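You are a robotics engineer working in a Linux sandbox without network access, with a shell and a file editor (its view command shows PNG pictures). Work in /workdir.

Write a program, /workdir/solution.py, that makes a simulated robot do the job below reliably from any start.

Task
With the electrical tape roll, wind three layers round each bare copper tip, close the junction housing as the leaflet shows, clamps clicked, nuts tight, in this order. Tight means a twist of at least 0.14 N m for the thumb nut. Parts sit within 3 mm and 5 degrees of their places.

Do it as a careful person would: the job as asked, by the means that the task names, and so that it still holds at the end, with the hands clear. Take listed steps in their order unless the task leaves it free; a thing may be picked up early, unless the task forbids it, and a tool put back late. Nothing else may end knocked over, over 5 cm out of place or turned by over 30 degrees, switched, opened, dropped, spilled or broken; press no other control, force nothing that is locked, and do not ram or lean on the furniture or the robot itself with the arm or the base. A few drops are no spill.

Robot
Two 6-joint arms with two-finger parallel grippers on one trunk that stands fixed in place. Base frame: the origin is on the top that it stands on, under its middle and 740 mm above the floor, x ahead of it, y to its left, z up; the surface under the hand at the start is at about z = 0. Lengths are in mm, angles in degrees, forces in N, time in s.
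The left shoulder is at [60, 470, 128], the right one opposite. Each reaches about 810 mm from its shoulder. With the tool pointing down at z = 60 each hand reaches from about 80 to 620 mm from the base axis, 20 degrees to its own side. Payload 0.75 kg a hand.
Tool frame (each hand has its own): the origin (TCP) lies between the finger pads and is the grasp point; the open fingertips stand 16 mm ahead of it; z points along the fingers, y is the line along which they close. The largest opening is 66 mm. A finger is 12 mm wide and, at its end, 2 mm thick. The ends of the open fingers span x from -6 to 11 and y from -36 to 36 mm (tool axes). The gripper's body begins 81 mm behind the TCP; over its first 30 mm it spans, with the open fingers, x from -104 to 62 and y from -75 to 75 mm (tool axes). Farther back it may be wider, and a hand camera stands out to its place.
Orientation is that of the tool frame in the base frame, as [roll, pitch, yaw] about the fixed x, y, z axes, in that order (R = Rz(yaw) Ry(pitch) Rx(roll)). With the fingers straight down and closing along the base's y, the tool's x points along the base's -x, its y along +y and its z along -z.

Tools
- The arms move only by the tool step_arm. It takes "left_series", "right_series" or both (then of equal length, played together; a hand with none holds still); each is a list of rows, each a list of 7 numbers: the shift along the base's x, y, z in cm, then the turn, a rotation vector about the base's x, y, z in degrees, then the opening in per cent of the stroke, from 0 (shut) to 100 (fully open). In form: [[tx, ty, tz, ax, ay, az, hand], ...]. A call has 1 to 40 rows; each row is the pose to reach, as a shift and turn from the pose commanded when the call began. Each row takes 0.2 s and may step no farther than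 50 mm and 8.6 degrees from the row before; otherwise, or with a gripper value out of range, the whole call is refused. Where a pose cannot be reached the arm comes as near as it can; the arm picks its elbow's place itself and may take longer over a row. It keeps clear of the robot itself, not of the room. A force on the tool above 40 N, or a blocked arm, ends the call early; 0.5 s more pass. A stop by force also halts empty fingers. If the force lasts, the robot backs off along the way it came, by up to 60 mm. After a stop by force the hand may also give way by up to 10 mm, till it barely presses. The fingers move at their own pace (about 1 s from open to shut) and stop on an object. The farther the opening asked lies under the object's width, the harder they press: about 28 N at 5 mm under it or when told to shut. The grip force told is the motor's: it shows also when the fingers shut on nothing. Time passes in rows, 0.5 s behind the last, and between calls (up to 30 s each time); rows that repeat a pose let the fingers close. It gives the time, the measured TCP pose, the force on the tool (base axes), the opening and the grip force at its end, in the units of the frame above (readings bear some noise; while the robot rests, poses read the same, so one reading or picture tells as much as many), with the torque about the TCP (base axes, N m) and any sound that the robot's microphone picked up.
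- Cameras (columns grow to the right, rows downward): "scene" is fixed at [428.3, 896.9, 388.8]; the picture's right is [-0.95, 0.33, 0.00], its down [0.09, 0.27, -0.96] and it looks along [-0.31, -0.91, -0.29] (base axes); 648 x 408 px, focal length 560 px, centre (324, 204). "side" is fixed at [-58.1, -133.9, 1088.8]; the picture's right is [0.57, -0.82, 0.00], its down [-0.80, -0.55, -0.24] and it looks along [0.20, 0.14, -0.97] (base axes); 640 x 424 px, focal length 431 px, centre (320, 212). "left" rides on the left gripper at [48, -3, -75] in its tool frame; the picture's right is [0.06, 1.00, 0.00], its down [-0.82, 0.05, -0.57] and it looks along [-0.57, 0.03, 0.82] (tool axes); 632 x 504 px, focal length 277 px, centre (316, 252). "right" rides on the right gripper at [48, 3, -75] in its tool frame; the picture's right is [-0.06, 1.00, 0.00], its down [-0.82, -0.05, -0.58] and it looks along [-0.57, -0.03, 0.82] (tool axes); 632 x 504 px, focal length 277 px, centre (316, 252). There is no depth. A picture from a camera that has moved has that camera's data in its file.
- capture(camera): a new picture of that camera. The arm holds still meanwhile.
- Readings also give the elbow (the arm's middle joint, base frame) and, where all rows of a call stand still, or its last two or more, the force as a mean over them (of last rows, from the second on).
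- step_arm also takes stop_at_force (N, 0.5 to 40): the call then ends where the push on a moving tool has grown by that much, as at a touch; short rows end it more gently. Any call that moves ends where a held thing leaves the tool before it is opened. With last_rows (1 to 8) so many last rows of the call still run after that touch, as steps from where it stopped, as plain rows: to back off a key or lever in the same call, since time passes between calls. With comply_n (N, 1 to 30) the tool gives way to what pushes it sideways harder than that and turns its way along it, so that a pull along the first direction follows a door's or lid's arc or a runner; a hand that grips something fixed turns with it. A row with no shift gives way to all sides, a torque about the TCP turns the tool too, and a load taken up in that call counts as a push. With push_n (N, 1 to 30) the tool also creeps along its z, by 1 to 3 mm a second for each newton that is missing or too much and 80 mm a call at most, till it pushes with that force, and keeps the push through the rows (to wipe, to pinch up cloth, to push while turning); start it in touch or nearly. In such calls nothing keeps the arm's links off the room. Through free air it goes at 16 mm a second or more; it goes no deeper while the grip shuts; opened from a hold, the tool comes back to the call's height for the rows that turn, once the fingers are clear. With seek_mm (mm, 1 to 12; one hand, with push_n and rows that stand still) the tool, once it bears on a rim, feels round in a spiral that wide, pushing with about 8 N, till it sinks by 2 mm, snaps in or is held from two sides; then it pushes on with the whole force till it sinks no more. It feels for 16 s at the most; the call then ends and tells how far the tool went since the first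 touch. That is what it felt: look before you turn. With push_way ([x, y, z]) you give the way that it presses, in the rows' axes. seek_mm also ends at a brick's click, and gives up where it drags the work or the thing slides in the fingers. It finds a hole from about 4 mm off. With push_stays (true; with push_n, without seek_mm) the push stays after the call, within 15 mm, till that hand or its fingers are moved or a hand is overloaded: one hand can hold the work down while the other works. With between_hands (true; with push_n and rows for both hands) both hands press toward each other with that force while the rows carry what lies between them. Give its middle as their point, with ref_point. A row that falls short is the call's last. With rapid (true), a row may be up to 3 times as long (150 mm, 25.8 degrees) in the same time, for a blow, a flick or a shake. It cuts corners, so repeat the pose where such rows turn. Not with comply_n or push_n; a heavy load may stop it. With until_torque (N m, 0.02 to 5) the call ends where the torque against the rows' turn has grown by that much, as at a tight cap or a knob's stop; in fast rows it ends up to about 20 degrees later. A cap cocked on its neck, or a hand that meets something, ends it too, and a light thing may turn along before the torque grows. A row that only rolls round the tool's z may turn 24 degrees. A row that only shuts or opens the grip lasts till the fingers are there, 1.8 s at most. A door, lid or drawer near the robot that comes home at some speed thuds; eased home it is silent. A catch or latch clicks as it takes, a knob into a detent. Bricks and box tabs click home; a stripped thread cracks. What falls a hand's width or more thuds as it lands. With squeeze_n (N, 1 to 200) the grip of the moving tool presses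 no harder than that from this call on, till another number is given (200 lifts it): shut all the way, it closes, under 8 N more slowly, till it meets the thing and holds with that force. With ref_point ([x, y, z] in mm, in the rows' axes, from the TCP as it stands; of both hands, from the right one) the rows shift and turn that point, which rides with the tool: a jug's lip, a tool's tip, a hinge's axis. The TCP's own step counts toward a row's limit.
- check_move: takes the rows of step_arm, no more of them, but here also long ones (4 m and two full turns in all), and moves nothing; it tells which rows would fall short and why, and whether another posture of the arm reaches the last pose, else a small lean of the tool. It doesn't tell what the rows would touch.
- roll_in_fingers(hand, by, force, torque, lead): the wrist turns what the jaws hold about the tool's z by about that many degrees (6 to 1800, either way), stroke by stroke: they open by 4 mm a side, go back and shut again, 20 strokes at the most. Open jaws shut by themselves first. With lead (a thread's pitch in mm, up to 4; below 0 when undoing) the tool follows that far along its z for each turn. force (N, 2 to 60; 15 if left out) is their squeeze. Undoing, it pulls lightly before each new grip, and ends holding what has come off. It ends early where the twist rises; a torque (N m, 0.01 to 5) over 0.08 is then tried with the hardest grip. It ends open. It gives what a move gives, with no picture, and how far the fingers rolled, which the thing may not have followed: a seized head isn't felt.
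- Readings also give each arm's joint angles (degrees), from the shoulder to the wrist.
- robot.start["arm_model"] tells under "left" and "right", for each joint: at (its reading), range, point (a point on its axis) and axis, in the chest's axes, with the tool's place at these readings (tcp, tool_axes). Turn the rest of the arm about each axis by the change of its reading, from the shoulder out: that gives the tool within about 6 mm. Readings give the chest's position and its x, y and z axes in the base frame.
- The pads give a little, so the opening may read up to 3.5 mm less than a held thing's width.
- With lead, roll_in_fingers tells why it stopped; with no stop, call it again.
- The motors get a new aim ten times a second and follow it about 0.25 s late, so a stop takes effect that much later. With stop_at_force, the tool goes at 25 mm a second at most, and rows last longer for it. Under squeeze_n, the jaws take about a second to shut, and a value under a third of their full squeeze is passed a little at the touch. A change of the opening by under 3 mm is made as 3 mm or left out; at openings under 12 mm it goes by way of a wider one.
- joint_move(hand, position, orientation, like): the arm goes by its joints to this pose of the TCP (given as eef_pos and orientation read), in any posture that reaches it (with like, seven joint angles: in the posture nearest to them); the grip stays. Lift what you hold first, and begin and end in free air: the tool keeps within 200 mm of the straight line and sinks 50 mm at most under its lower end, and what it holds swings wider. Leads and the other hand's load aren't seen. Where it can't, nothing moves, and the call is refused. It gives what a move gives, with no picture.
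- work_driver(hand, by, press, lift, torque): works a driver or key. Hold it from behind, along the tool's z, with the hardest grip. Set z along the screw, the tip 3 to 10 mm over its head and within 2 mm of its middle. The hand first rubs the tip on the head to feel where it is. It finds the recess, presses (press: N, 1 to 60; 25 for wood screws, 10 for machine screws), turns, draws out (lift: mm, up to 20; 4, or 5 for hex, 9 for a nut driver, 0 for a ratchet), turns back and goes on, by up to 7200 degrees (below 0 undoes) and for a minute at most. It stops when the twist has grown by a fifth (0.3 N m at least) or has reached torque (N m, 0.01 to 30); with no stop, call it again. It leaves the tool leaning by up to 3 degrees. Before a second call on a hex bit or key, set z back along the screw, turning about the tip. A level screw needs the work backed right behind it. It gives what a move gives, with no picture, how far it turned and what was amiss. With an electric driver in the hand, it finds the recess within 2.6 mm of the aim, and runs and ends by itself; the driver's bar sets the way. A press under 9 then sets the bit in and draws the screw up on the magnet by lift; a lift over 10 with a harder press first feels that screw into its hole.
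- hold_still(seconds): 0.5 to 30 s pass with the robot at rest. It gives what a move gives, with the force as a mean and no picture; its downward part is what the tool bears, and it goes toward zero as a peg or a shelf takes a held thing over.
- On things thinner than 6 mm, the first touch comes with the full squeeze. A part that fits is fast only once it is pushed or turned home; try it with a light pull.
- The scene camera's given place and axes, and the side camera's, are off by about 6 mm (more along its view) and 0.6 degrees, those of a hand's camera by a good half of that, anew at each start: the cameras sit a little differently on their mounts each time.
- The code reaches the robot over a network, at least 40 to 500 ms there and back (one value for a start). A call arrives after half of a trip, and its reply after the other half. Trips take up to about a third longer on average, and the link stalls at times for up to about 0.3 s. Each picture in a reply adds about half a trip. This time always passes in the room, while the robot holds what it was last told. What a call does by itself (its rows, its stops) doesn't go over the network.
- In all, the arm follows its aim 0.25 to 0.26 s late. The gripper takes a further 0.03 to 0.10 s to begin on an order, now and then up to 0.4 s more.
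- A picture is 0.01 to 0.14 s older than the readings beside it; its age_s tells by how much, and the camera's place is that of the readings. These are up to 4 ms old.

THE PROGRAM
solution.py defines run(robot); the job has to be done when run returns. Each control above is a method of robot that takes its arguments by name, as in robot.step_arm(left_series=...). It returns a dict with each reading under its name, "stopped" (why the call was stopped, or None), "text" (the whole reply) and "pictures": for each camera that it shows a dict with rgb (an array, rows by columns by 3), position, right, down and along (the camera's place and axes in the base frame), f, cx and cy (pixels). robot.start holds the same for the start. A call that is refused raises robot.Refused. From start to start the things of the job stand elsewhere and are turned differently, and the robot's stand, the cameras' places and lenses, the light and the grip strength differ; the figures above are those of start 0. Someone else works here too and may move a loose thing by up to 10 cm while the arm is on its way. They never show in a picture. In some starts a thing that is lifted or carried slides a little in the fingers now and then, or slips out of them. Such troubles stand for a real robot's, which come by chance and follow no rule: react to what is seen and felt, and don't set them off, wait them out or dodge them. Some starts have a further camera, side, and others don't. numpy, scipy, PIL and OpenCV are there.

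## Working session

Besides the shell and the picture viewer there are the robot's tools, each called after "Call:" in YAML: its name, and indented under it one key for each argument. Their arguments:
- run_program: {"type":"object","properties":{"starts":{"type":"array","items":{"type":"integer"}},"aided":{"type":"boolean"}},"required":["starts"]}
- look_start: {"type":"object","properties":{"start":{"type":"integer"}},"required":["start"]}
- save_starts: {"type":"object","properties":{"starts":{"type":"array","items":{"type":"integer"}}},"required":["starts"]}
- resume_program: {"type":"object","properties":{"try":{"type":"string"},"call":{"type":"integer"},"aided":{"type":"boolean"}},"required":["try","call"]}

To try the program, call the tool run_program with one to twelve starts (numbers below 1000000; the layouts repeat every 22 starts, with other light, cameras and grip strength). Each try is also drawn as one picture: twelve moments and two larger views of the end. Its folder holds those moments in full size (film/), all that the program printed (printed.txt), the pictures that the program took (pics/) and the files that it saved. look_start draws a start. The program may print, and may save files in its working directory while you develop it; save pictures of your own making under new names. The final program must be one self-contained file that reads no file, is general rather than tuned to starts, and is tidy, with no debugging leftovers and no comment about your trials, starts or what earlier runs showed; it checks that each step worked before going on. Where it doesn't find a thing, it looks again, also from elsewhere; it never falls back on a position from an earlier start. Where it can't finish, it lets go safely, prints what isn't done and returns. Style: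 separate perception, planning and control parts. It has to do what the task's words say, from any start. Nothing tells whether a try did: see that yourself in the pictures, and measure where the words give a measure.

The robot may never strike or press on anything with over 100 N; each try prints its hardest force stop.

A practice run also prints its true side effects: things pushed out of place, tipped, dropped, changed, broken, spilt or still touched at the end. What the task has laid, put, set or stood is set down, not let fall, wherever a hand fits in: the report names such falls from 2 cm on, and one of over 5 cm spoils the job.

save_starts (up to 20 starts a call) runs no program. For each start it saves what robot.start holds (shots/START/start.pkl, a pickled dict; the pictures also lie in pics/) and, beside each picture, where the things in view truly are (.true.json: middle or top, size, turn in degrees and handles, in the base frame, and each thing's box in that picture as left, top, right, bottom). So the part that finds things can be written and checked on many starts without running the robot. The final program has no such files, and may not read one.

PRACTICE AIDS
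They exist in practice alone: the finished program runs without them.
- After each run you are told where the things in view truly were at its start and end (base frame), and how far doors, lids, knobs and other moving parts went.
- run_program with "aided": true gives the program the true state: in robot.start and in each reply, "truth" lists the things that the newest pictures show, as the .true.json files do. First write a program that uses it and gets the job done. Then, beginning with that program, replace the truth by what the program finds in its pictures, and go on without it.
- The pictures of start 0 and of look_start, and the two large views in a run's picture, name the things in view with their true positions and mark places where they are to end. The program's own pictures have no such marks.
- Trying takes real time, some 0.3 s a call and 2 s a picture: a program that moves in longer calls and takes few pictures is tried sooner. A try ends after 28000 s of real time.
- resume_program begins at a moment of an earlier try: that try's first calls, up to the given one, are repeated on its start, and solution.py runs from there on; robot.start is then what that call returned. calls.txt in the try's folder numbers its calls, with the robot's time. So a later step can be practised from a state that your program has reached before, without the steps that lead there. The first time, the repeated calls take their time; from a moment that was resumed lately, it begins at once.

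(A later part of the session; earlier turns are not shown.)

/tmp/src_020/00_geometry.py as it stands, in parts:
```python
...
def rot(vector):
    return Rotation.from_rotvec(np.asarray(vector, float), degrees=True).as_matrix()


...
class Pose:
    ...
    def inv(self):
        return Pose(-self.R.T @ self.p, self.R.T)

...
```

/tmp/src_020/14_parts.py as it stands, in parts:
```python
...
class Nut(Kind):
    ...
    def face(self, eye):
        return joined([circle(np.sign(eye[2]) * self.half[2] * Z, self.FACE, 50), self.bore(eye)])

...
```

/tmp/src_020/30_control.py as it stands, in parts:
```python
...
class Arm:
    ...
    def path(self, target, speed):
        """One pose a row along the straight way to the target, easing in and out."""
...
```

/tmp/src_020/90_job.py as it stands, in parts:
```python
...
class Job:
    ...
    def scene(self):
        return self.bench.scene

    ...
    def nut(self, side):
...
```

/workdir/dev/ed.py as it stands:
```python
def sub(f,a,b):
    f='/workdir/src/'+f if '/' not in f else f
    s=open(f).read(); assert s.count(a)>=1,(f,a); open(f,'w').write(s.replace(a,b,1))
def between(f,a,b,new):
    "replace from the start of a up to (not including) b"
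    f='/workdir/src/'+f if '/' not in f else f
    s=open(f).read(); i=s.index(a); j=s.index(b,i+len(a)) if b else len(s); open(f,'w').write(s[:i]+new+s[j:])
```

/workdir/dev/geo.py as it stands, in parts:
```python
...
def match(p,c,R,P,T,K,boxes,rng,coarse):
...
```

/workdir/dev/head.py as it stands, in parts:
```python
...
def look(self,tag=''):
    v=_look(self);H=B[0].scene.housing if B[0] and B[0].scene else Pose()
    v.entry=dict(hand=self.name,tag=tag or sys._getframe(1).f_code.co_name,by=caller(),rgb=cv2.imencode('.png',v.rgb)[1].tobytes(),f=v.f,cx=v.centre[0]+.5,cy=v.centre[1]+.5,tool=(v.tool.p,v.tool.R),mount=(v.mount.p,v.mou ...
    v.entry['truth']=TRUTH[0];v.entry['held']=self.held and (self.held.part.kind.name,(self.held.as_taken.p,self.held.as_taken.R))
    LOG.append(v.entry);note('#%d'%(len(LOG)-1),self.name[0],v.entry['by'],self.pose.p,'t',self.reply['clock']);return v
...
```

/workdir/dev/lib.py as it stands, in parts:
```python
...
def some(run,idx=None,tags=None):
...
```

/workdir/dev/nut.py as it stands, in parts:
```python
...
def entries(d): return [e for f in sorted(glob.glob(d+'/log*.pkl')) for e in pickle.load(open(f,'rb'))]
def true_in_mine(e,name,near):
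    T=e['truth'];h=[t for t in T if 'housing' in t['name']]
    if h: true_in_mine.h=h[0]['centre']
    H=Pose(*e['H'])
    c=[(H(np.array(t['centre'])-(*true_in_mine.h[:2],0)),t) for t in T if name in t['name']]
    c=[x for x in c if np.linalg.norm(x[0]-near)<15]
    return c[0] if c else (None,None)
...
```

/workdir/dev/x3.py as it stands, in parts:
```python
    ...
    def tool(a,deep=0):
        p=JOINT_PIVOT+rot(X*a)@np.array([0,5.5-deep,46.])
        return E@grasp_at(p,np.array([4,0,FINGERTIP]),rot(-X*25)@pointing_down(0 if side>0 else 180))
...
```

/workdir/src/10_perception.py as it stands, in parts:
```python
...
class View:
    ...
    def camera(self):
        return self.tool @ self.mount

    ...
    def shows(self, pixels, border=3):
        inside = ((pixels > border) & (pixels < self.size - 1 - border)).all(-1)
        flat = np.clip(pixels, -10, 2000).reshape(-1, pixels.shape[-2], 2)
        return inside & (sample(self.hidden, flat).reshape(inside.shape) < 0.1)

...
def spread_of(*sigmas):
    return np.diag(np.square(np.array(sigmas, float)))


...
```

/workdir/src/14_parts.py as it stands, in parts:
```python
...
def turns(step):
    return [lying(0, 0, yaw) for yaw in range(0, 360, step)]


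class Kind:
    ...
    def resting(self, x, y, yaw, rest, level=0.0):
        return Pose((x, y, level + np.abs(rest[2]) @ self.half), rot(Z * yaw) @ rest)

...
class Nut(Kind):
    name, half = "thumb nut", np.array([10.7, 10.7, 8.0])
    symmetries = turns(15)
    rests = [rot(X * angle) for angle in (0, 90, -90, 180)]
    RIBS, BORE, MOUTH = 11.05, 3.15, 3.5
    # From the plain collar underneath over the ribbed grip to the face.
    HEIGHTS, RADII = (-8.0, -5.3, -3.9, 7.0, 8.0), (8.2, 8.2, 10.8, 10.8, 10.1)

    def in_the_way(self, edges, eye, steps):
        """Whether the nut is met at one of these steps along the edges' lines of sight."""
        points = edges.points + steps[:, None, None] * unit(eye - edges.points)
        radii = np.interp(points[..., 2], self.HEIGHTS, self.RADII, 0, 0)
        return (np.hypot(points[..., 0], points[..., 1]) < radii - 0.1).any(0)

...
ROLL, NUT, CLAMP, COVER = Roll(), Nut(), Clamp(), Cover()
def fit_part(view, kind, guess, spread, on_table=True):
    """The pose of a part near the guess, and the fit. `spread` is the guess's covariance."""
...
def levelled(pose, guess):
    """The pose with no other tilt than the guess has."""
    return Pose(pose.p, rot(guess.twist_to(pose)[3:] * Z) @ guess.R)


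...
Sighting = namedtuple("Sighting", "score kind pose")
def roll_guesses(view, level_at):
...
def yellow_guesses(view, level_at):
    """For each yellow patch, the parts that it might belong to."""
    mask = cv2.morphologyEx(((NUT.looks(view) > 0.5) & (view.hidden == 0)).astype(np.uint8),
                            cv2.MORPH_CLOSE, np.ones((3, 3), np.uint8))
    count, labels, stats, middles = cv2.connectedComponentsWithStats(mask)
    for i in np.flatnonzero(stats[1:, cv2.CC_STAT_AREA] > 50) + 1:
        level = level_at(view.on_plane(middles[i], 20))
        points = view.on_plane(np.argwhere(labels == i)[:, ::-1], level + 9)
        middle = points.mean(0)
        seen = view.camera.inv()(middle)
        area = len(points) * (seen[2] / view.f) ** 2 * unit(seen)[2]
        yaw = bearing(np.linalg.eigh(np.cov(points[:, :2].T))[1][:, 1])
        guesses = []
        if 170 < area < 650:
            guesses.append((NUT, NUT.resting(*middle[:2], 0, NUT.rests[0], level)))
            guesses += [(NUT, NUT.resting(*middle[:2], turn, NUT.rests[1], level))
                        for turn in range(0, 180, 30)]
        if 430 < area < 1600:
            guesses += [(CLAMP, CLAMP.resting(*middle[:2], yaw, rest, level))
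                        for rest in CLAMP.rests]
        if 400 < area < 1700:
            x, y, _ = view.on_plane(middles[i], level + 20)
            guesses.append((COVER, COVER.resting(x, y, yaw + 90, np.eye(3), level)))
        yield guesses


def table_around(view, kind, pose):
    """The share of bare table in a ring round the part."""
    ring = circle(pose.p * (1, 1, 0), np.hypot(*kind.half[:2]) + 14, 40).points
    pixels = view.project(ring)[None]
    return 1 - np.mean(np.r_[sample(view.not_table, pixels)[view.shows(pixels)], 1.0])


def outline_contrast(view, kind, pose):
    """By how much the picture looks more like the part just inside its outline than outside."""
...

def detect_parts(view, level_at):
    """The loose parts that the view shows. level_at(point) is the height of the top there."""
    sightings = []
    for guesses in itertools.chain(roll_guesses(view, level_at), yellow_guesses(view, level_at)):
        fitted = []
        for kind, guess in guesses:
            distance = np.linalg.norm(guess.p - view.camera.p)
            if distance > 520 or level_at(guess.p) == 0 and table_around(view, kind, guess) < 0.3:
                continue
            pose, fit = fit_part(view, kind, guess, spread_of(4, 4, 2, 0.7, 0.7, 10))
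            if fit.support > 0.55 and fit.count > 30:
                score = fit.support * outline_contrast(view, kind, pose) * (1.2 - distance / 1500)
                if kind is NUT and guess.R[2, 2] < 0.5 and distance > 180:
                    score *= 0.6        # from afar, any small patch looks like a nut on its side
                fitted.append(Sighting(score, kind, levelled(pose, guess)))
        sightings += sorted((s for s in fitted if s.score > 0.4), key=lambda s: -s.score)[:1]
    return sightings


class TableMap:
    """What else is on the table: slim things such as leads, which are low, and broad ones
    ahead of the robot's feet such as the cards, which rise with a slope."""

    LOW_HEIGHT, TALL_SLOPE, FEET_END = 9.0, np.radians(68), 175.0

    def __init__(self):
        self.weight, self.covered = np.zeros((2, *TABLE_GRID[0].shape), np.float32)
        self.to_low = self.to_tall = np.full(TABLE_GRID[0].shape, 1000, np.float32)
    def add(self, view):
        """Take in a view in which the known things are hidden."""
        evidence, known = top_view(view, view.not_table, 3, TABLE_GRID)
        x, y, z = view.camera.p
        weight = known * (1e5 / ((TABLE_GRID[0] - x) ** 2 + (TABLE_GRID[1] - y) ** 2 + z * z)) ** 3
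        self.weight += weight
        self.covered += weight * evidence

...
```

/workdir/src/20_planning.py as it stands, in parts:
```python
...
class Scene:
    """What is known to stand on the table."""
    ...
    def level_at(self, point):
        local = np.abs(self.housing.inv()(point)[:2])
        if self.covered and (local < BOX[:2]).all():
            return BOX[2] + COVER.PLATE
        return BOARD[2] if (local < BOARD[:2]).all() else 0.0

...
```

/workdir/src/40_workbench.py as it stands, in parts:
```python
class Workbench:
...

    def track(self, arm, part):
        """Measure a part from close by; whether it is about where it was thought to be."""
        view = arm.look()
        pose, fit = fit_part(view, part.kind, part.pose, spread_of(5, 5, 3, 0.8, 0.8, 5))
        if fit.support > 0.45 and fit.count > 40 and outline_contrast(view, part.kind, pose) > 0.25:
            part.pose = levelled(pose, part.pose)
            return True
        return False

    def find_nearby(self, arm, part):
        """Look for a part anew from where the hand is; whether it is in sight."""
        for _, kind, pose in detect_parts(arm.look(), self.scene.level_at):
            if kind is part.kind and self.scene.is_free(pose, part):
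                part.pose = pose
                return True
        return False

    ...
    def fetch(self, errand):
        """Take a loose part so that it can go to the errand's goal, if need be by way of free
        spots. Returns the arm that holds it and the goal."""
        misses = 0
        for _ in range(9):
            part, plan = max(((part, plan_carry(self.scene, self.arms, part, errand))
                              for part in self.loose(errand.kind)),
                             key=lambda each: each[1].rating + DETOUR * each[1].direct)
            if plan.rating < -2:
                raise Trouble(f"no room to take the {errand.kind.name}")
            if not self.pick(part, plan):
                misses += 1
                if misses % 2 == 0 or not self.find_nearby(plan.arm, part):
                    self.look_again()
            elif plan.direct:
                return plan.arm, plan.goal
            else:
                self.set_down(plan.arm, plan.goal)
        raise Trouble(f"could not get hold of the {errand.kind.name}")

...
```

```bash
cd /workdir && python - <<'E'
import sys; sys.path.insert(0,'dev')
from ed import *
between('14_parts.py','    RIBS, BORE, MOUTH','    def in_the_way','''    # Its profile, from the plain collar underneath over the ribbed grip to the face.
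    HEIGHTS, RADII = (-8.0, -5.3, -3.8, 7.0, 8.0), (8.8, 8.8, 10.95, 10.95, 10.1)
    RIBS, BORE, MOUTH = 11.2, 3.15, 3.8

''')
sub('14_parts.py',"""            guesses.append((NUT, NUT.resting(*middle[:2], 0, NUT.rests[0], level)))
            guesses += [(NUT, NUT.resting(*middle[:2], turn, NUT.rests[1], level))
                        for turn in range(0, 180, 30)]
""","""            # From afar a nut looks alike however it lies.
            guesses += [(NUT, NUT.resting(*middle[:2], 0, rest, level))
                        for rest in NUT.rests[:None if np.linalg.norm(seen) < 180 else 1]]
""")
sub('14_parts.py',"""    rests = [rot(X * angle) for angle in (0, 90, -90, 180)]
    # Its""","""    rests = [np.eye(3), *(turn.R @ rot(X * 90) for turn in turns(30)), rot(X * 180)]
    # Its""")
between('14_parts.py','def detect_parts','class TableMap','''def sight_part(view, kind, guess):
    """The sighting of a part that rests about as guessed; it scores 0 if there is none."""
    pose, fit = fit_part(view, kind, guess, spread_of(4.5, 4.5, 2.5, 0.7, 0.7, 10))
    seen = fit.support > 0.5 and fit.count > 30 and abs(fit.x[2]) < 7
    nearness = 1.2 - np.linalg.norm(guess.p - view.camera.p) / 1500
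    score = fit.support * outline_contrast(view, kind, pose) * nearness if seen else 0.0
    return Sighting(score, kind, levelled(pose, guess))


def detect_parts(view, level_at):
    """The loose parts that the view shows. level_at(point) is the height of the top there."""
    sightings = []
    for guesses in itertools.chain(roll_guesses(view, level_at), yellow_guesses(view, level_at)):
        rivals = [sight_part(view, kind, guess) for kind, guess in guesses
                  if np.linalg.norm(guess.p - view.camera.p) < 520
                  and (level_at(guess.p) > 0 or table_around(view, kind, guess) > 0.3)]
        sightings += sorted((s for s in rivals if s.score > 0.4), key=lambda s: -s.score)[:1]
    return sightings


''')
between('40_workbench.py','    def track(','    def find_nearby','''    def track(self, arm, part):
        """Measure a part from close by; whether it lies about as it was thought to."""
        view = arm.look()
        seen = sight_part(view, part.kind, part.pose)
        if seen.score < 0.25 or any(
                rival.score > 1.12 * seen.score and np.linalg.norm(rival.pose.p - seen.pose.p) < 12
                for rival in detect_parts(view, self.scene.level_at)):
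            return False
        part.pose = seen.pose
        return True

''')
sub('40_workbench.py','misses % 2 == 0','misses % 4 == 0')
sub('40_workbench.py','for _ in range(9):','for _ in range(12):')
E
cat > /tmp/a.py <<'E'
__name__='x'
exec(open('/workdir/dev/nut.py').read())
import time
np.set_printoptions(precision=2)
A=[];Hh=[];Fi=[]
lab=lambda s:s.kind.name[-3:]+('U' if s.pose.R[2,2]>.5 else 'D' if s.pose.R[2,2]<-.5 else 'L')+'%.2f'%s.score
for d in sorted(glob.glob('/workdir/runs/020*')):
    for e in entries(d): true_in_mine(e,'nut',np.zeros(3))
    for v in some(d[-11:],tags=('track','look_at_held','measure_fitted')):
        if not v.d['parts'] or 'nut' not in v.d['parts'][0][0]: continue
        n,cp,cR,g,sp,ot=v.d['parts'][0];g=Pose(*g)
        if g.R[2,2]<0: g=g@Pose(R=rot(X*180))
        p,t=true_in_mine(v.d,'nut',g.p);T=v.tool.inv()
        q,f=fit_part(v,NUT,g,sp,ot)
        {'track':A,'look_at_held':Hh,'measure_fitted':Fi}[v.tag].append([*(T(q.p)-T(p)),*(T(v.camera(cp))-T(p)),f.support,outline_contrast(v,NUT,q)])
for a in(A,Hh,Fi):
    a=np.array(a);print(np.median(a,0),a.std(0),a.min(0)[-2:])
K={k.name:k for k in(NUT,ROLL,CLAMP,COVER)}
for d in sorted(glob.glob('/workdir/runs/02[01]*'))+sorted(glob.glob('/workdir/runs/01[46]*')):
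    seen=set();print('\n',d[-11:],end=' ')
    for v in some(d[-11:],tags=('track',)):
        if len(v.d['parts'][0])<6: continue
        n,cp,cR,g,sp,ot=v.d['parts'][0];g=Pose(*g)
        if g.R[2,2]<-.5 and 'nut' in n: g=g@Pose(R=rot(X*180))
        key=(*(g.p[:2]/20).round(),round(v.tool.yaw/30),round(v.tool.R[2,2],1))
        if key in seen: continue
        seen.add(key)
        s=sight_part(v,K[n],g);R=[r for r in detect_parts(v,Scene(Pose(*v.d['H'])).level_at) if np.linalg.norm(r.pose.p-g.p)<15]
        bad=s.score<.25 or any(r.score>1.12*s.score for r in R)
        print(('[%d %s>%s]'%(v.i,lab(s),''.join(map(lab,R)))) if bad or not R else lab(s),end=' ')
E
python /tmp/a.py
```

```text
[ 0.61 -0.38 -0.26  0.22 -0.42  0.19  0.89  0.94] [1.42 0.78 0.85 1.4  0.78 0.96 0.06 0.04] [0.74 0.76]
[-0.05 -0.34  0.17 -0.95 -0.37  1.11  0.82  0.64] [0.76 0.67 0.69 0.83 0.69 0.78 0.11 0.07] [0.54 0.46]
[ 0.08 -0.12 -0.52 -0.91 -0.24  0.54  0.9   0.84] [0.45 0.4  0.39 0.4  0.42 0.51 0.03 0.05] [0.82 0.76]

 020_start45 [29 verU0.73>] nutU0.99 nutU0.95 
 020_start46 verU0.68 nutU0.99 nutU0.95 
 020_start47 verU0.65 nutU0.99 nutU0.98 
 020_start48 verU0.73 nutU0.97 nutU0.90 nutU0.85 
 020_start50 verU0.71 nutU0.92 nutU0.95 nutU0.87 
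 020_start51 verU0.78 nutU1.00 nutU0.87 
 020_start52 verU0.61 nutU0.93 nutU0.74 
 020_start58 verU0.78 verU0.71 nutU0.98 nutU0.84 nutU0.86 
 021_start60 nutU0.82 nutU0.61 nutU0.74 [52 nutU0.00>nutD0.87] [53 nutU0.00>nutL0.84] [72 nutU0.00>nutL0.88] [74 nutU0.63>nutD0.76] [75 nutU0.42>nutD0.73] [123 nutU0.63>nutD0.75] [131 nutL0.56>nutL0.64] [147 nutL0.00>nutL0.67] [161 nutU0.00>] [194 nutU0.00>nutD0.80] [195 nutU0.59>nutD0.83] [216 nutU0.66>nutD0.74] 
 021_start61 nutU0.92 nutU0.95 [48 nutU0.00>nutL0.75] [70 nutU0.00>nutL0.80] [117 nutU0.00>nutL0.70] nutL0.76 nutU0.96 
 021_start62 nutU0.90 nutU0.90 [48 nutU0.00>nutL0.79] [50 nutU0.00>nutL0.94] 
 021_start63 nutU0.88 nutU0.65 [46 nutU0.00>nutL0.81] nutU0.98 nutL0.75 nutU0.99 
 021_start64 nutU0.92 nutU0.97 nutU0.86 nutU0.95 [51 nutU0.00>nutL0.86] nutL0.94 nutU0.93 
 021_start65 nutU0.87 nutU0.84 nutU0.81 [48 nutU0.00>nutL0.76] [50 nutU0.00>nutL0.83] 
 014_start26 Traceback (most recent call last):
  File "/tmp/a.py", line 21, in <module>
    for v in some(d[-11:],tags=('track',)):
             ~~~~^^^^^^^^^^^^^^^^^^^^^^^^^
  File "<string>", line 27, in some
IndexError: list index out of range
```

```bash
cd /workdir && sed -i 's/rival.score > 1.12/rival.score > 1.08/' src/40_workbench.py && python - <<'E'
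import glob,re,collections,numpy as np
D=collections.defaultdict(list)
for f in glob.glob('/workdir/runs/01[79]*/trace.txt'):
    L=open(f).read().split('\n')
    for i,l in enumerate(L[:-2]):
        if l.startswith('#') and L[i+1].startswith('   fit'):
            m=re.match(r'   fit (.*?) (off)? ?\[.*\] (\S+) (\d+)',L[i+1]);s=float(m[3])
            m2=re.match(r'   fit (.*?) (off)? ?\[.*\] (\S+) (\d+)',L[i+2])
            if m2: s=max(s,float(m2[3]))
            D[m[1],l.split()[2]].append(s)
for k in sorted(D): print(k,len(D[k]),np.sort(D[k])[:6],np.median(D[k]))
E
```

```text
('cover', 'look_at_held<align') 12 [0.83 0.85 0.86 0.88 0.9  0.92] 0.925
('cover', 'look_at_held<pick') 11 [0.72 0.82 0.84 0.91 0.92 0.95] 0.95
('cover', 'look_at_held<slip_on') 11 [0.83 0.86 0.87 0.88 0.91 0.91] 0.91
('cover', 'measure_fitted<confirm') 11 [0.95 0.96 0.97 0.97 0.97 0.97] 0.97
('cover', 'track<pick') 22 [0.87 0.92 0.95 0.95 0.96 0.96] 0.99
('lead clamp', 'look_at_held<align') 24 [0.72 0.77 0.82 0.85 0.85 0.86] 0.895
('lead clamp', 'look_at_held<pick') 59 [0.81 0.85 0.86 0.87 0.87 0.87] 0.92
('lead clamp', 'look_at_held<set_down') 37 [0.81 0.85 0.87 0.88 0.89 0.89] 0.94
('lead clamp', 'look_at_held<slip_on') 22 [0.86 0.87 0.88 0.88 0.89 0.9 ] 0.92
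('lead clamp', 'measure_fitted<confirm') 68 [0.83 0.85 0.85 0.86 0.86 0.86] 0.91
('lead clamp', 'track<pick') 129 [0.   0.   0.22 0.66 0.68 0.72] 0.94
('tape roll', 'look_at_held<align') 26 [0.67 0.68 0.7  0.7  0.72 0.72] 0.825
('tape roll', 'look_at_held<pick') 13 [0.54 0.6  0.63 0.64 0.66 0.67] 0.67
('tape roll', 'look_at_held<set_down') 13 [0.51 0.52 0.55 0.6  0.62 0.69] 0.71
('tape roll', 'look_at_held<stick_on') 24 [0.66 0.75 0.76 0.76 0.8  0.8 ] 0.86
('tape roll', 'look_at_held<wind') 337 [0.3  0.52 0.53 0.54 0.55 0.56] 0.83
('tape roll', 'track<pick') 26 [0.73 0.73 0.74 0.76 0.76 0.77] 0.83
('thumb nut', 'look_at_held<align') 25 [0.46 0.6  0.61 0.62 0.62 0.63] 0.68
('thumb nut', 'look_at_held<pick') 21 [0.76 0.79 0.81 0.84 0.86 0.87] 0.9
('thumb nut', 'look_at_held<set_down') 3 [0.85 0.87 1.  ] 0.87
('thumb nut', 'look_at_held<start_thread') 19 [0.66 0.67 0.68 0.68 0.69 0.7 ] 0.73
('thumb nut', 'measure_fitted<confirm') 17 [0.66 0.69 0.69 0.76 0.76 0.77] 0.79
('thumb nut', 'measure_fitted<nut_on_stud') 1 [0.17] 0.17
('thumb nut', 'measure_fitted<regrip') 127 [0.67 0.69 0.69 0.71 0.71 0.71] 0.79
('thumb nut', 'track<pick') 72 [0.   0.1  0.12 0.19 0.23 0.24] 0.755
```

```bash
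cd /workdir && wc -l src/*.py && cat src/00_geometry.py src/10_perception.py
```

```text
  156 src/00_geometry.py
  318 src/10_perception.py
  297 src/14_parts.py
   31 src/16_joints.py
   76 src/18_errors.py
  350 src/20_planning.py
  273 src/30_control.py
  364 src/40_workbench.py
  263 src/90_job.py
 2128 total
"""Tape two wire joints, bend them flat and close their junction housing.

Lengths are in mm, angles in degrees, forces in N. Poses are in the base frame unless
said otherwise. The file has five parts: geometry, perception, planning, control, the job.
"""
import itertools
import re
from collections import namedtuple
from functools import partial

import cv2
import numpy as np
from scipy.linalg import block_diag
from scipy.ndimage import gaussian_filter1d
from scipy.spatial.transform import Rotation


class Trouble(Exception):
    """A step could not be done."""


# ======================================================================================
# Geometry: poses, and the measures of the robot and of the things
# ======================================================================================

X, Y, Z = np.eye(3)


def rot(vector):
    return Rotation.from_rotvec(np.asarray(vector, float), degrees=True).as_matrix()


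def rotvec(matrix):
    return Rotation.from_matrix(matrix).as_rotvec(degrees=True)


def unit(vectors):
    return vectors / np.maximum(np.linalg.norm(vectors, axis=-1, keepdims=True), 1e-9)


def wrap(angle, period=360.0):
    return (angle + period / 2) % period - period / 2


def bearing(vector):
    return np.degrees(np.arctan2(vector[1], vector[0]))


def heading(angle):
    return rot(Z * angle) @ X


def pointing_down(yaw=0.0, pitch=0.0):
    """Tool axes with the fingers down. At yaw 0 the hand's camera looks along +x, and a
    positive pitch turns it further down."""
    return rot(Z * yaw) @ rot(Y * pitch) @ np.diag([-1.0, 1.0, -1.0])


class Pose:
    def __init__(self, p=(0, 0, 0), R=np.eye(3)):
        self.p = np.array(p, float)
        self.R = np.array(R, float)

    def __matmul__(self, other):
        return Pose(self(other.p), self.R @ other.R)

    def __call__(self, points):
        return np.asarray(points, float) @ self.R.T + self.p

    def inv(self):
        return Pose(-self.R.T @ self.p, self.R.T)

    def shifted(self, shift):
        return Pose(self.p + shift, self.R)

    def moved(self, twist):
        """Shifted by twist[:3] and turned about its own origin by twist[3:]."""
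        return Pose(self.p + twist[:3], rot(twist[3:]) @ self.R)

    def twist_to(self, other):
        return np.r_[other.p - self.p, rotvec(other.R @ self.R.T)]

    @property
    def yaw(self):
        return bearing(self.R[:, 0])


def lying(x, y, yaw=0.0, z=0.0):
    return Pose((x, y, z), rot(Z * yaw))


class Chain:
    """Kinematics of one arm: waist, shoulder, elbow, forearm roll, wrist pitch, tool roll."""

    UPPER_ARM, FOREARM, HAND = 305.94, 300.0, 199.7
    LOW = np.array([-172.0, -88.0, 14.0, -172.0, 12.0, -171.0])
    HIGH = np.array([172.0, 79.0, 172.0, 172.0, 123.0, 171.0])

    def __init__(self, side):
        self.shoulder = np.array([60.0, 470.0 * side, 128.0])

    def joints(self, pose):
        a, b = self.UPPER_ARM, self.FOREARM
        wrist = pose.p - self.HAND * pose.R[:, 2] - self.shoulder
        elbow = np.arccos(np.clip((wrist @ wrist - a * a - b * b) / (2 * a * b), -1, 1))
        lean = (np.arctan2(np.hypot(*wrist[:2]), wrist[2])
                - np.arctan2(b * np.sin(elbow), a + b * np.cos(elbow)))
        waist, lean, elbow = bearing(wrist), np.degrees(lean), np.degrees(elbow)
        m = (rot(Z * waist) @ rot(Y * (lean + elbow))).T @ pose.R
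        return np.r_[waist, lean, elbow, bearing(m[:, 2]),
                     np.degrees(np.arccos(np.clip(m[2, 2], -1, 1))),
                     bearing((-m[2, 0], m[2, 1]))]

    def links(self, q):
        """The tool's pose, and each joint's axis and a point on it."""
        waist = rot(Z * q[0])
        upper, fore = waist @ rot(Y * q[1]), waist @ rot(Y * (q[1] + q[2]))
        rolled = fore @ rot(Z * q[3])
        tool = rolled @ rot(Y * q[4]) @ rot(Z * q[5])
        elbow = self.shoulder + self.UPPER_ARM * upper[:, 2]
        wrist = elbow + self.FOREARM * fore[:, 2]
        axes = np.array([Z, waist[:, 1], waist[:, 1], fore[:, 2], rolled[:, 1], tool[:, 2]])
        points = np.array([self.shoulder, self.shoulder, elbow, wrist, wrist, wrist])
        return Pose(wrist + self.HAND * tool[:, 2], tool), axes, points

    def pose(self, q):
        return self.links(q)[0]

    def jacobian(self, q):
        """The tool's twist for one degree of each joint."""
        tool, axes, points = self.links(q)
        return np.vstack([np.radians(np.cross(axes, tool.p - points)).T, axes.T])

    def gravity(self, q):
        """The torque of the arm's weight on each joint, in N m."""
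        tool, axes, points = self.links(q)
        masses = [((points[1] + points[2]) / 2, 0.8, 1), ((points[2] + points[3]) / 2, 0.75, 2),
                  (points[3] + 80 * tool.R[:, 2], 0.9, 5)]
        return np.array([sum(axes[i] @ np.cross(at - points[i], -9.81e-3 * kg * Z)
                             for at, kg, last in masses if i <= last) for i in range(6)])

    def margin(self, q):
        """How many degrees the joints stay within their limits; negative if out of reach."""
        return min((q - self.LOW).min(), (self.HIGH - q).min())


# The housing's frame lies on the table under its middle, with y along the lead.
BOARD = np.array([60.0, 160.0, 11.9])          # half width, half length, height
BOX = np.array([40.0, 75.0, 47.6])
BOX_INSIDE = np.array([36.4, 71.45])
STUD_Y, STUD_TOP, THREAD_LENGTH, THREAD_PITCH = 64.0, 58.5, 7.2, 1.0
PIN_X, PIN_Y, PIN_TOP = 12.0, 112.5, 22.8
JOINT_PIVOT = np.array([-14.0, 45.0, 24.0])    # the other one lies opposite
JOINT_LENGTH, COPPER_LENGTH = 78.0, 12.5

FINGERTIP = 16.2                               # ahead of the TCP


# ======================================================================================
# Perception
# ======================================================================================

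def sample(image, pixels):
    pixels = np.asarray(pixels, np.float32)
    return cv2.remap(image, pixels[..., 0], pixels[..., 1], cv2.INTER_LINEAR,
                     borderMode=cv2.BORDER_REPLICATE)


def soft_step(value, at, width):
    return 0.5 + 0.5 * np.tanh((value - at) / width)


def table_colour(picture):
    """The colour of the green table top: that of the greenest part of the picture."""
    pixels = cv2.blur(np.asarray(picture["rgb"], np.float32), (5, 5))[::4, ::4].reshape(-1, 3)
    pixels = pixels[pixels.mean(1) > 0.5 * np.percentile(pixels.mean(1), 80)]
    logs = np.log(pixels + 8)
    greenness = logs[:, 1] - 0.7 * logs[:, 0] - 0.3 * logs[:, 2]
    return np.median(pixels[greenness > np.percentile(greenness, 95) - 0.06], axis=0)


class View:
    """A picture, with the pose of the tool that carried the camera and the camera's mount.
    Its colours are balanced on the table top, which this camera shows in the colour `table`."""

    TABLE = np.array([98.0, 122.0, 108.0])

    def __init__(self, picture, table, tool, mount, gap, posture):
        self.rgb = np.asarray(picture["rgb"])
        self.f = picture["f"]
        self.centre = np.array([picture["cx"], picture["cy"]]) - 0.5
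        self.size = np.array(self.rgb.shape[1::-1])
        self.tool, self.mount, self.gap, self.posture = tool, mount, gap, posture
        colour = cv2.GaussianBlur(self.rgb.astype(np.float32), (0, 0), 0.6)
        self.colour = colour * (self.TABLE / table).astype(np.float32)
        self.grey = self.colour.mean(2)
        logs = np.log(self.colour + 8)
        self.redness = logs[..., 0] - logs[..., 1]
        yellowness = (logs[..., 0] + logs[..., 1]) / 2 - logs[..., 2]
        self.yellow = soft_step(yellowness - 1.3 * np.maximum(self.redness, 0), 0.36, 0.15)
        self.brown = soft_step(self.redness, 0.05, 0.06)
        self.not_table = soft_step(self.redness, -0.115, 0.035)
        self.hidden = np.zeros(self.grey.shape, np.float32)

    @property
    def camera(self):
        return self.tool @ self.mount

    def pixels(self, in_camera):
        return self.f * in_camera[..., :2] / np.maximum(in_camera[..., 2:], 1e-3) + self.centre

    def project(self, points):
        return self.pixels(self.camera.inv()(points))

    def on_plane(self, pixels, z):
        rays = (np.asarray(pixels, float) - self.centre) / self.f
        rays = np.concatenate([rays, np.ones_like(rays[..., :1])], -1) @ self.camera.R.T
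        return self.camera.p + rays * (z - self.camera.p[2]) / np.minimum(rays[..., 2:], -1e-3)

    def shows(self, pixels, border=3):
        inside = ((pixels > border) & (pixels < self.size - 1 - border)).all(-1)
        flat = np.clip(pixels, -10, 2000).reshape(-1, pixels.shape[-2], 2)
        return inside & (sample(self.hidden, flat).reshape(inside.shape) < 0.1)

    def hide(self, corners_in_camera, grow=3):
        """Leave the picture of a convex body out of all searches."""
        hull = cv2.convexHull(np.clip(self.pixels(corners_in_camera), -4000, 4000).astype(np.int32))
        cv2.fillConvexPoly(self.hidden, hull, 1.0)
        cv2.polylines(self.hidden, [hull], True, 1.0, 2 * grow + 1)

    def hide_fingers(self):
        self.hidden[:] = 0
        for part, side in itertools.product(FINGER_PARTS, (1, -1)):
            self.hide(self.mount.inv()((part + Y * self.gap / 2) * (1, side, 1)))


# ---- Fitting the edges of a known shape to a picture

Edges = namedtuple("Edges", "points tangents outward")
Fit = namedtuple("Fit", "x information support count")


def line(a, b, outward, count):
    a, b = np.asarray(a, float), np.asarray(b, float)
    steps = (np.arange(count)[:, None] + 0.5) / count
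    return Edges(a + steps * (b - a), np.tile(unit(b - a), (count, 1)),
                 np.tile(np.asarray(outward, float), (count, 1)))


def polygon(corners, z, spacing):
    """The edges of a level polygon whose corners run anticlockwise."""
    corners = np.c_[np.asarray(corners, float), np.full(len(corners), z)]
    return joined(line(a, b, unit(np.cross(b - a, Z)), max(2, int(np.linalg.norm(b - a) / spacing)))
                  for a, b in zip(corners, np.roll(corners, -1, 0)))


def rectangle(x, y, z, spacing):
    return polygon([(x, y), (-x, y), (-x, -y), (x, -y)], z, spacing)


def circle(centre, radius, count):
    angles = np.linspace(0, 2 * np.pi, count, endpoint=False)
    outward = np.c_[np.cos(angles), np.sin(angles), np.zeros(count)]
    return Edges(np.asarray(centre, float) + radius * outward, np.cross(Z, outward), outward)


def joined(parts):
    return Edges(*map(np.concatenate, zip(*parts)))


def subset(edges, keep):
    return Edges(*(part[keep] for part in edges))


def facing(edges, eye):
    return ((eye - edges.points) * edges.outward).sum(1) > 0


def hits(points, eye, boxes, since):
    """Whether the lines from the points (0) to the eye (1) meet a box beyond `since`."""
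    rays = eye - points
    rays = np.where(np.abs(rays) < 1e-9, 1e-9, rays)
    hit = np.zeros(len(rays), bool)
    for low, high in boxes:
        a, b = (np.add(low, 0.1) - points) / rays, (np.subtract(high, 0.1) - points) / rays
        hit |= np.maximum(a, b).min(1) > np.maximum(np.minimum(a, b).max(1), since)
    return hit


def unblocked(edges, eye, boxes):
    """The edges that none of the boxes (low corner, high corner) hides from the eye."""
    return subset(edges, ~hits(edges.points, eye, boxes, 0))


def silhouette(edges, eye, boxes):
    """Those of the boxes' edges that have the background on one side."""
    aside = unit(np.cross(edges.tangents, eye - edges.points))
    one, other = (hits(edges.points + k * aside, eye, boxes, -np.inf) for k in (0.5, -0.5))
    return subset(edges._replace(outward=np.where(one[:, None], -aside, aside)), one != other)


def prism(corners, low, high, spacing):
    return joined([polygon(corners, low, spacing), polygon(corners, high, spacing)]
                  + [line((*each, low), (*each, high), unit(np.array([*each, 0.0])),
                          max(2, int((high - low) / spacing))) for each in corners])


def drum_outline(radius, half_height, eye):
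    near, far = np.sign(eye[2]) * half_height * Z, -np.sign(eye[2]) * half_height * Z
    top, foot = circle(near, radius, 60), circle(far, radius, 60)
    return joined([subset(top, ~facing(top, eye)), subset(foot, facing(foot, eye))])


def placed(pose, edges):
    return Edges(pose(edges.points), edges.tangents @ pose.R.T, edges.outward @ pose.R.T)


def in_picture(view, pose, edges):
    """The edges' pixels, and there the directions along them and outward across them."""
    pixels = view.pixels(pose(edges.points))
    along = unit(view.pixels(pose(edges.points + 0.1 * edges.tangents)) - pixels)
    across = along[:, ::-1] * (-1, 1)
    out = view.pixels(pose(edges.points + 0.1 * edges.outward)) - pixels
    return pixels, along, across * np.where((across * out).sum(1) < 0, -1, 1)[:, None]


def match_edges(view, pose, edges, reach, inside):
    """Search across each edge for its picture: for a fall of the image `inside` on the way
    out if that is given, else for any change of colour."""
    pixels, along, across = in_picture(view, pose, edges)
    steps = np.arange(-reach - 0.5, reach + 0.51, 0.5)
    strips = np.clip(pixels[:, None] + steps[:, None] * across[:, None], -10, 2000)
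    profile = sum(sample(view.colour if inside is None else inside,
                         strips + k * along[:, None]) for k in (-1, 0, 1)) / 3
    slope = gaussian_filter1d(profile, max(1.2, reach / 10), axis=1, order=1)
    score = np.linalg.norm(slope, axis=2) / 1.5 if inside is None else -slope / 0.02
    score = score * view.shows(strips)
    best = score[:, 1:-1].argmax(1) + 1
    left, peak, right = (score[np.arange(len(best)), best + k] for k in (-1, 0, 1))
    offset = steps[best] + 0.25 * (left - right) / np.minimum(left - 2 * peak + right, -1e-6)
    seen = (pose(edges.points)[:, 2] > 15) & view.shows(pixels[None])[0]
    found = seen & (peak > 1) & (peak >= left) & (peak >= right)
    return seen, found, pixels + offset[:, None] * across, across


def fit_shape(view, place, spread, stages, x=None):
    """Fit the parameters x of a shape's pose in the camera, place(x), with the prior
    covariance `spread` about zero. A stage is (edges for an eye, reach in pixels, inside)."""
    prior = np.linalg.inv(spread)
    x = np.zeros(len(prior)) if x is None else np.array(x, float)
    failed = Fit(x, np.zeros_like(prior), 0.0, 0)
    for shape, reach, inside in stages:
        edges = shape(place(x).inv().p)
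        if len(edges.points) < 8:
            return failed
        seen, found, pixels, across = match_edges(view, place(x), edges, reach, inside)
        if found.sum() < 8:
            return failed
        points, pixels, across = edges.points[found], pixels[found], across[found]

        def misses(at):
            return ((view.pixels(place(at)(points)) - pixels) * across).sum(1)

        noise = max(0.45, reach / 6)
        for scale in (3, 2, 1, 1):
            miss = misses(x)
            slope = np.array([(misses(x + step) - miss) / 0.01 for step in 0.01 * np.eye(len(x))])
            weight = 1 / (noise ** 2 + (miss / scale) ** 2)
            information = slope * weight @ slope.T / 4
            x = x - np.linalg.solve(information + prior, slope * weight @ miss / 4 + prior @ x)
    close = int((np.abs(misses(x)) < 0.8).sum())
    return Fit(x, information, close / seen.sum(), close)


def spread_of(*sigmas):
    return np.diag(np.square(np.array(sigmas, float)))


# ---- The hand's camera against the fingers

# Outline of a finger in the tool frame, with y counted outward from its pad:
# two points, the direction out of the finger, and the number of samples.
FINGER_LINES = [((8.93, 2.29, 16.23), (18.95, 23.04, -32.66), (0, 1, 0.4), 24),
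                ((-1.76, 0.21, 13.4), (-23.91, 6.42, -47.21), (-0.3, -1, 0), 24),
                ((8.41, -0.04, 16.27), (0.67, -0.11, 16.15), (0, -1, 0.2), 10),
                ((9.56, 7.84, -55.03), (-2.98, 7.34, -55.27), (0, 1, 0), 12)]
FINGER_PARTS = [np.array([(-1, 0, 16.2), (9, 0, 16.2), (-1, 2.3, 16.2), (9, 2.3, 16.2),
                          (-24, 6.4, -47), (19, 6.4, -47), (19, 23, -33), (19, 30, -47),
                          (-24, 30, -47)]),
                np.array(list(itertools.product((-28, 26), (5, 45), (-42, -62))))]


def finger_edges(gap, lines):
    one = joined(line(*each) for each in lines)
    one = one._replace(points=one.points + Y * gap / 2)
    return joined([one, Edges(*(part * (1, -1, 1) for part in one))])


def fit_mount(views):
    """The camera's pose in the tool frame, from the open fingers' outline in several views."""
    view = views[0]
    view.hidden[:] = 0
    usual, bright = np.percentile([each.grey for each in views], (50, 80), axis=0).astype(np.float32)
    darkness, brightness = -0.8 * np.log(bright + 50), usual / -100
    flanks = finger_edges(view.gap, FINGER_LINES[:2])
    outline = finger_edges(view.gap, FINGER_LINES)
    stages = ([(lambda eye: flanks, reach, darkness) for reach in (30, 20, 10)]
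              + [(lambda eye: outline, 8, darkness)]
              + [(lambda eye: outline, reach, brightness) for reach in (4, 3, 2)])
    fit = max((fit_shape(view, lambda x: view.mount.moved(x).inv(),
                         spread_of(3.5, 3.5, 3.5, 0.35, 0.35, 0.35), stages, (*guess, 0, 0, 0))
               for guess in itertools.product((-8, 0, 8), repeat=3)),
              key=lambda each: each.count)
    return view.mount.moved(fit.x), fit


# ---- The housing

BOARD_TOP = rectangle(*BOARD, 4)
BOARD_FOOT = rectangle(*BOARD[:2], 0, 4)
HOUSING_EDGES = joined([BOARD_TOP, BOARD_FOOT, rectangle(*BOX[:2], BOARD[2], 3)])
RIM_EDGES = joined([rectangle(*BOX, 3), rectangle(*BOX_INSIDE, BOX[2], 3)])
HOUSING_BODIES = [(BOARD * (-1, -1, 0), BOARD)] + [
    (np.minimum(a, b), np.maximum(a, b)) for s in (1, -1) for a, b in (
        ((s * BOX_INSIDE[0], -BOX[1], 0), BOX * (s, 1, 1)),
        ((-BOX[0], s * BOX_INSIDE[1], 0), BOX * (1, s, 1)))]
COVER_BODIES = [((-BOX[0], -BOX[1], 0), BOX + Z * 3.3), ((-15, -29.5, 0), (15, 29.5, BOX[2] + 20))]
STUD_TOPS = joined(circle((0, y, STUD_TOP), 2.9, 20) for y in (-STUD_Y, STUD_Y))


def fit_tool_to_housing(view, housing, spread, covered=False):
    """The twist from the view's tool pose to the one from which the housing looks so."""
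    edges = joined([HOUSING_EDGES, STUD_TOPS if covered else RIM_EDGES])
    bodies = HOUSING_BODIES + (COVER_BODIES if covered else [])

    def board_outline(eye):
        return unblocked(joined([subset(BOARD_TOP, ~facing(BOARD_TOP, eye)),
                                 subset(BOARD_FOOT, facing(BOARD_FOOT, eye))]), eye, bodies)

    sigmas = np.sqrt(np.diag(spread))
    reach = 3 * view.f * np.hypot(np.radians(sigmas[3:].max()),
                                  sigmas[:3].max() / view.camera.p[2])
    stages = [(board_outline, r, view.brown) for r in (45, 30, 15, 8) if r < 1.6 * reach]
    stages += [(lambda eye: unblocked(edges, eye, bodies), r, None) for r in (5, 3, 2)]
    return fit_shape(view, lambda x: (view.tool.moved(x) @ view.mount).inv() @ housing,
                     spread, stages)


def top_view(view, image, z, grid):
    """An image of the view as seen from above on the level z, and where it is known."""
    in_camera = view.camera.inv()(np.dstack([*grid, np.full(grid[0].shape, z)]))
    pixels = np.clip(view.pixels(in_camera), -10, 2000)
    return sample(image, pixels), view.shows(pixels) & (in_camera[..., 2] > 20)


def find_housing(view):
    """The rough pose of the wooden board with the box on it, and how well it matches."""
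    cell = 4.0
    xs, ys = np.arange(-250, 750, cell), np.arange(-800, 800, cell)
    woody, known = top_view(view, view.brown, BOARD[2], np.meshgrid(xs, ys))
    evidence = ((2 * woody - 1) * known).astype(np.float32)
    offsets = np.dstack(np.meshgrid(*[np.arange(-50, 51) * cell] * 2))
    best = (-np.inf, None)
    for yaw in range(-90, 90, 4):
        local = np.abs(offsets @ rot(Z * yaw)[:2, :2])
        board = (local < BOARD[:2]).all(2)
        bare = board & ~(local < BOX[:2] + 8).all(2)
        around = (local < BOARD[:2] + 20).all(2) & ~board
        score = cv2.filter2D(evidence, -1, (bare / bare.sum() - around / around.sum()) / 2,
                             borderType=cv2.BORDER_CONSTANT)
        row, column = np.unravel_index(score.argmax(), score.shape)
        if score.max() > best[0]:
            best = (score.max(), lying(xs[column], ys[row], yaw))
    return best
```

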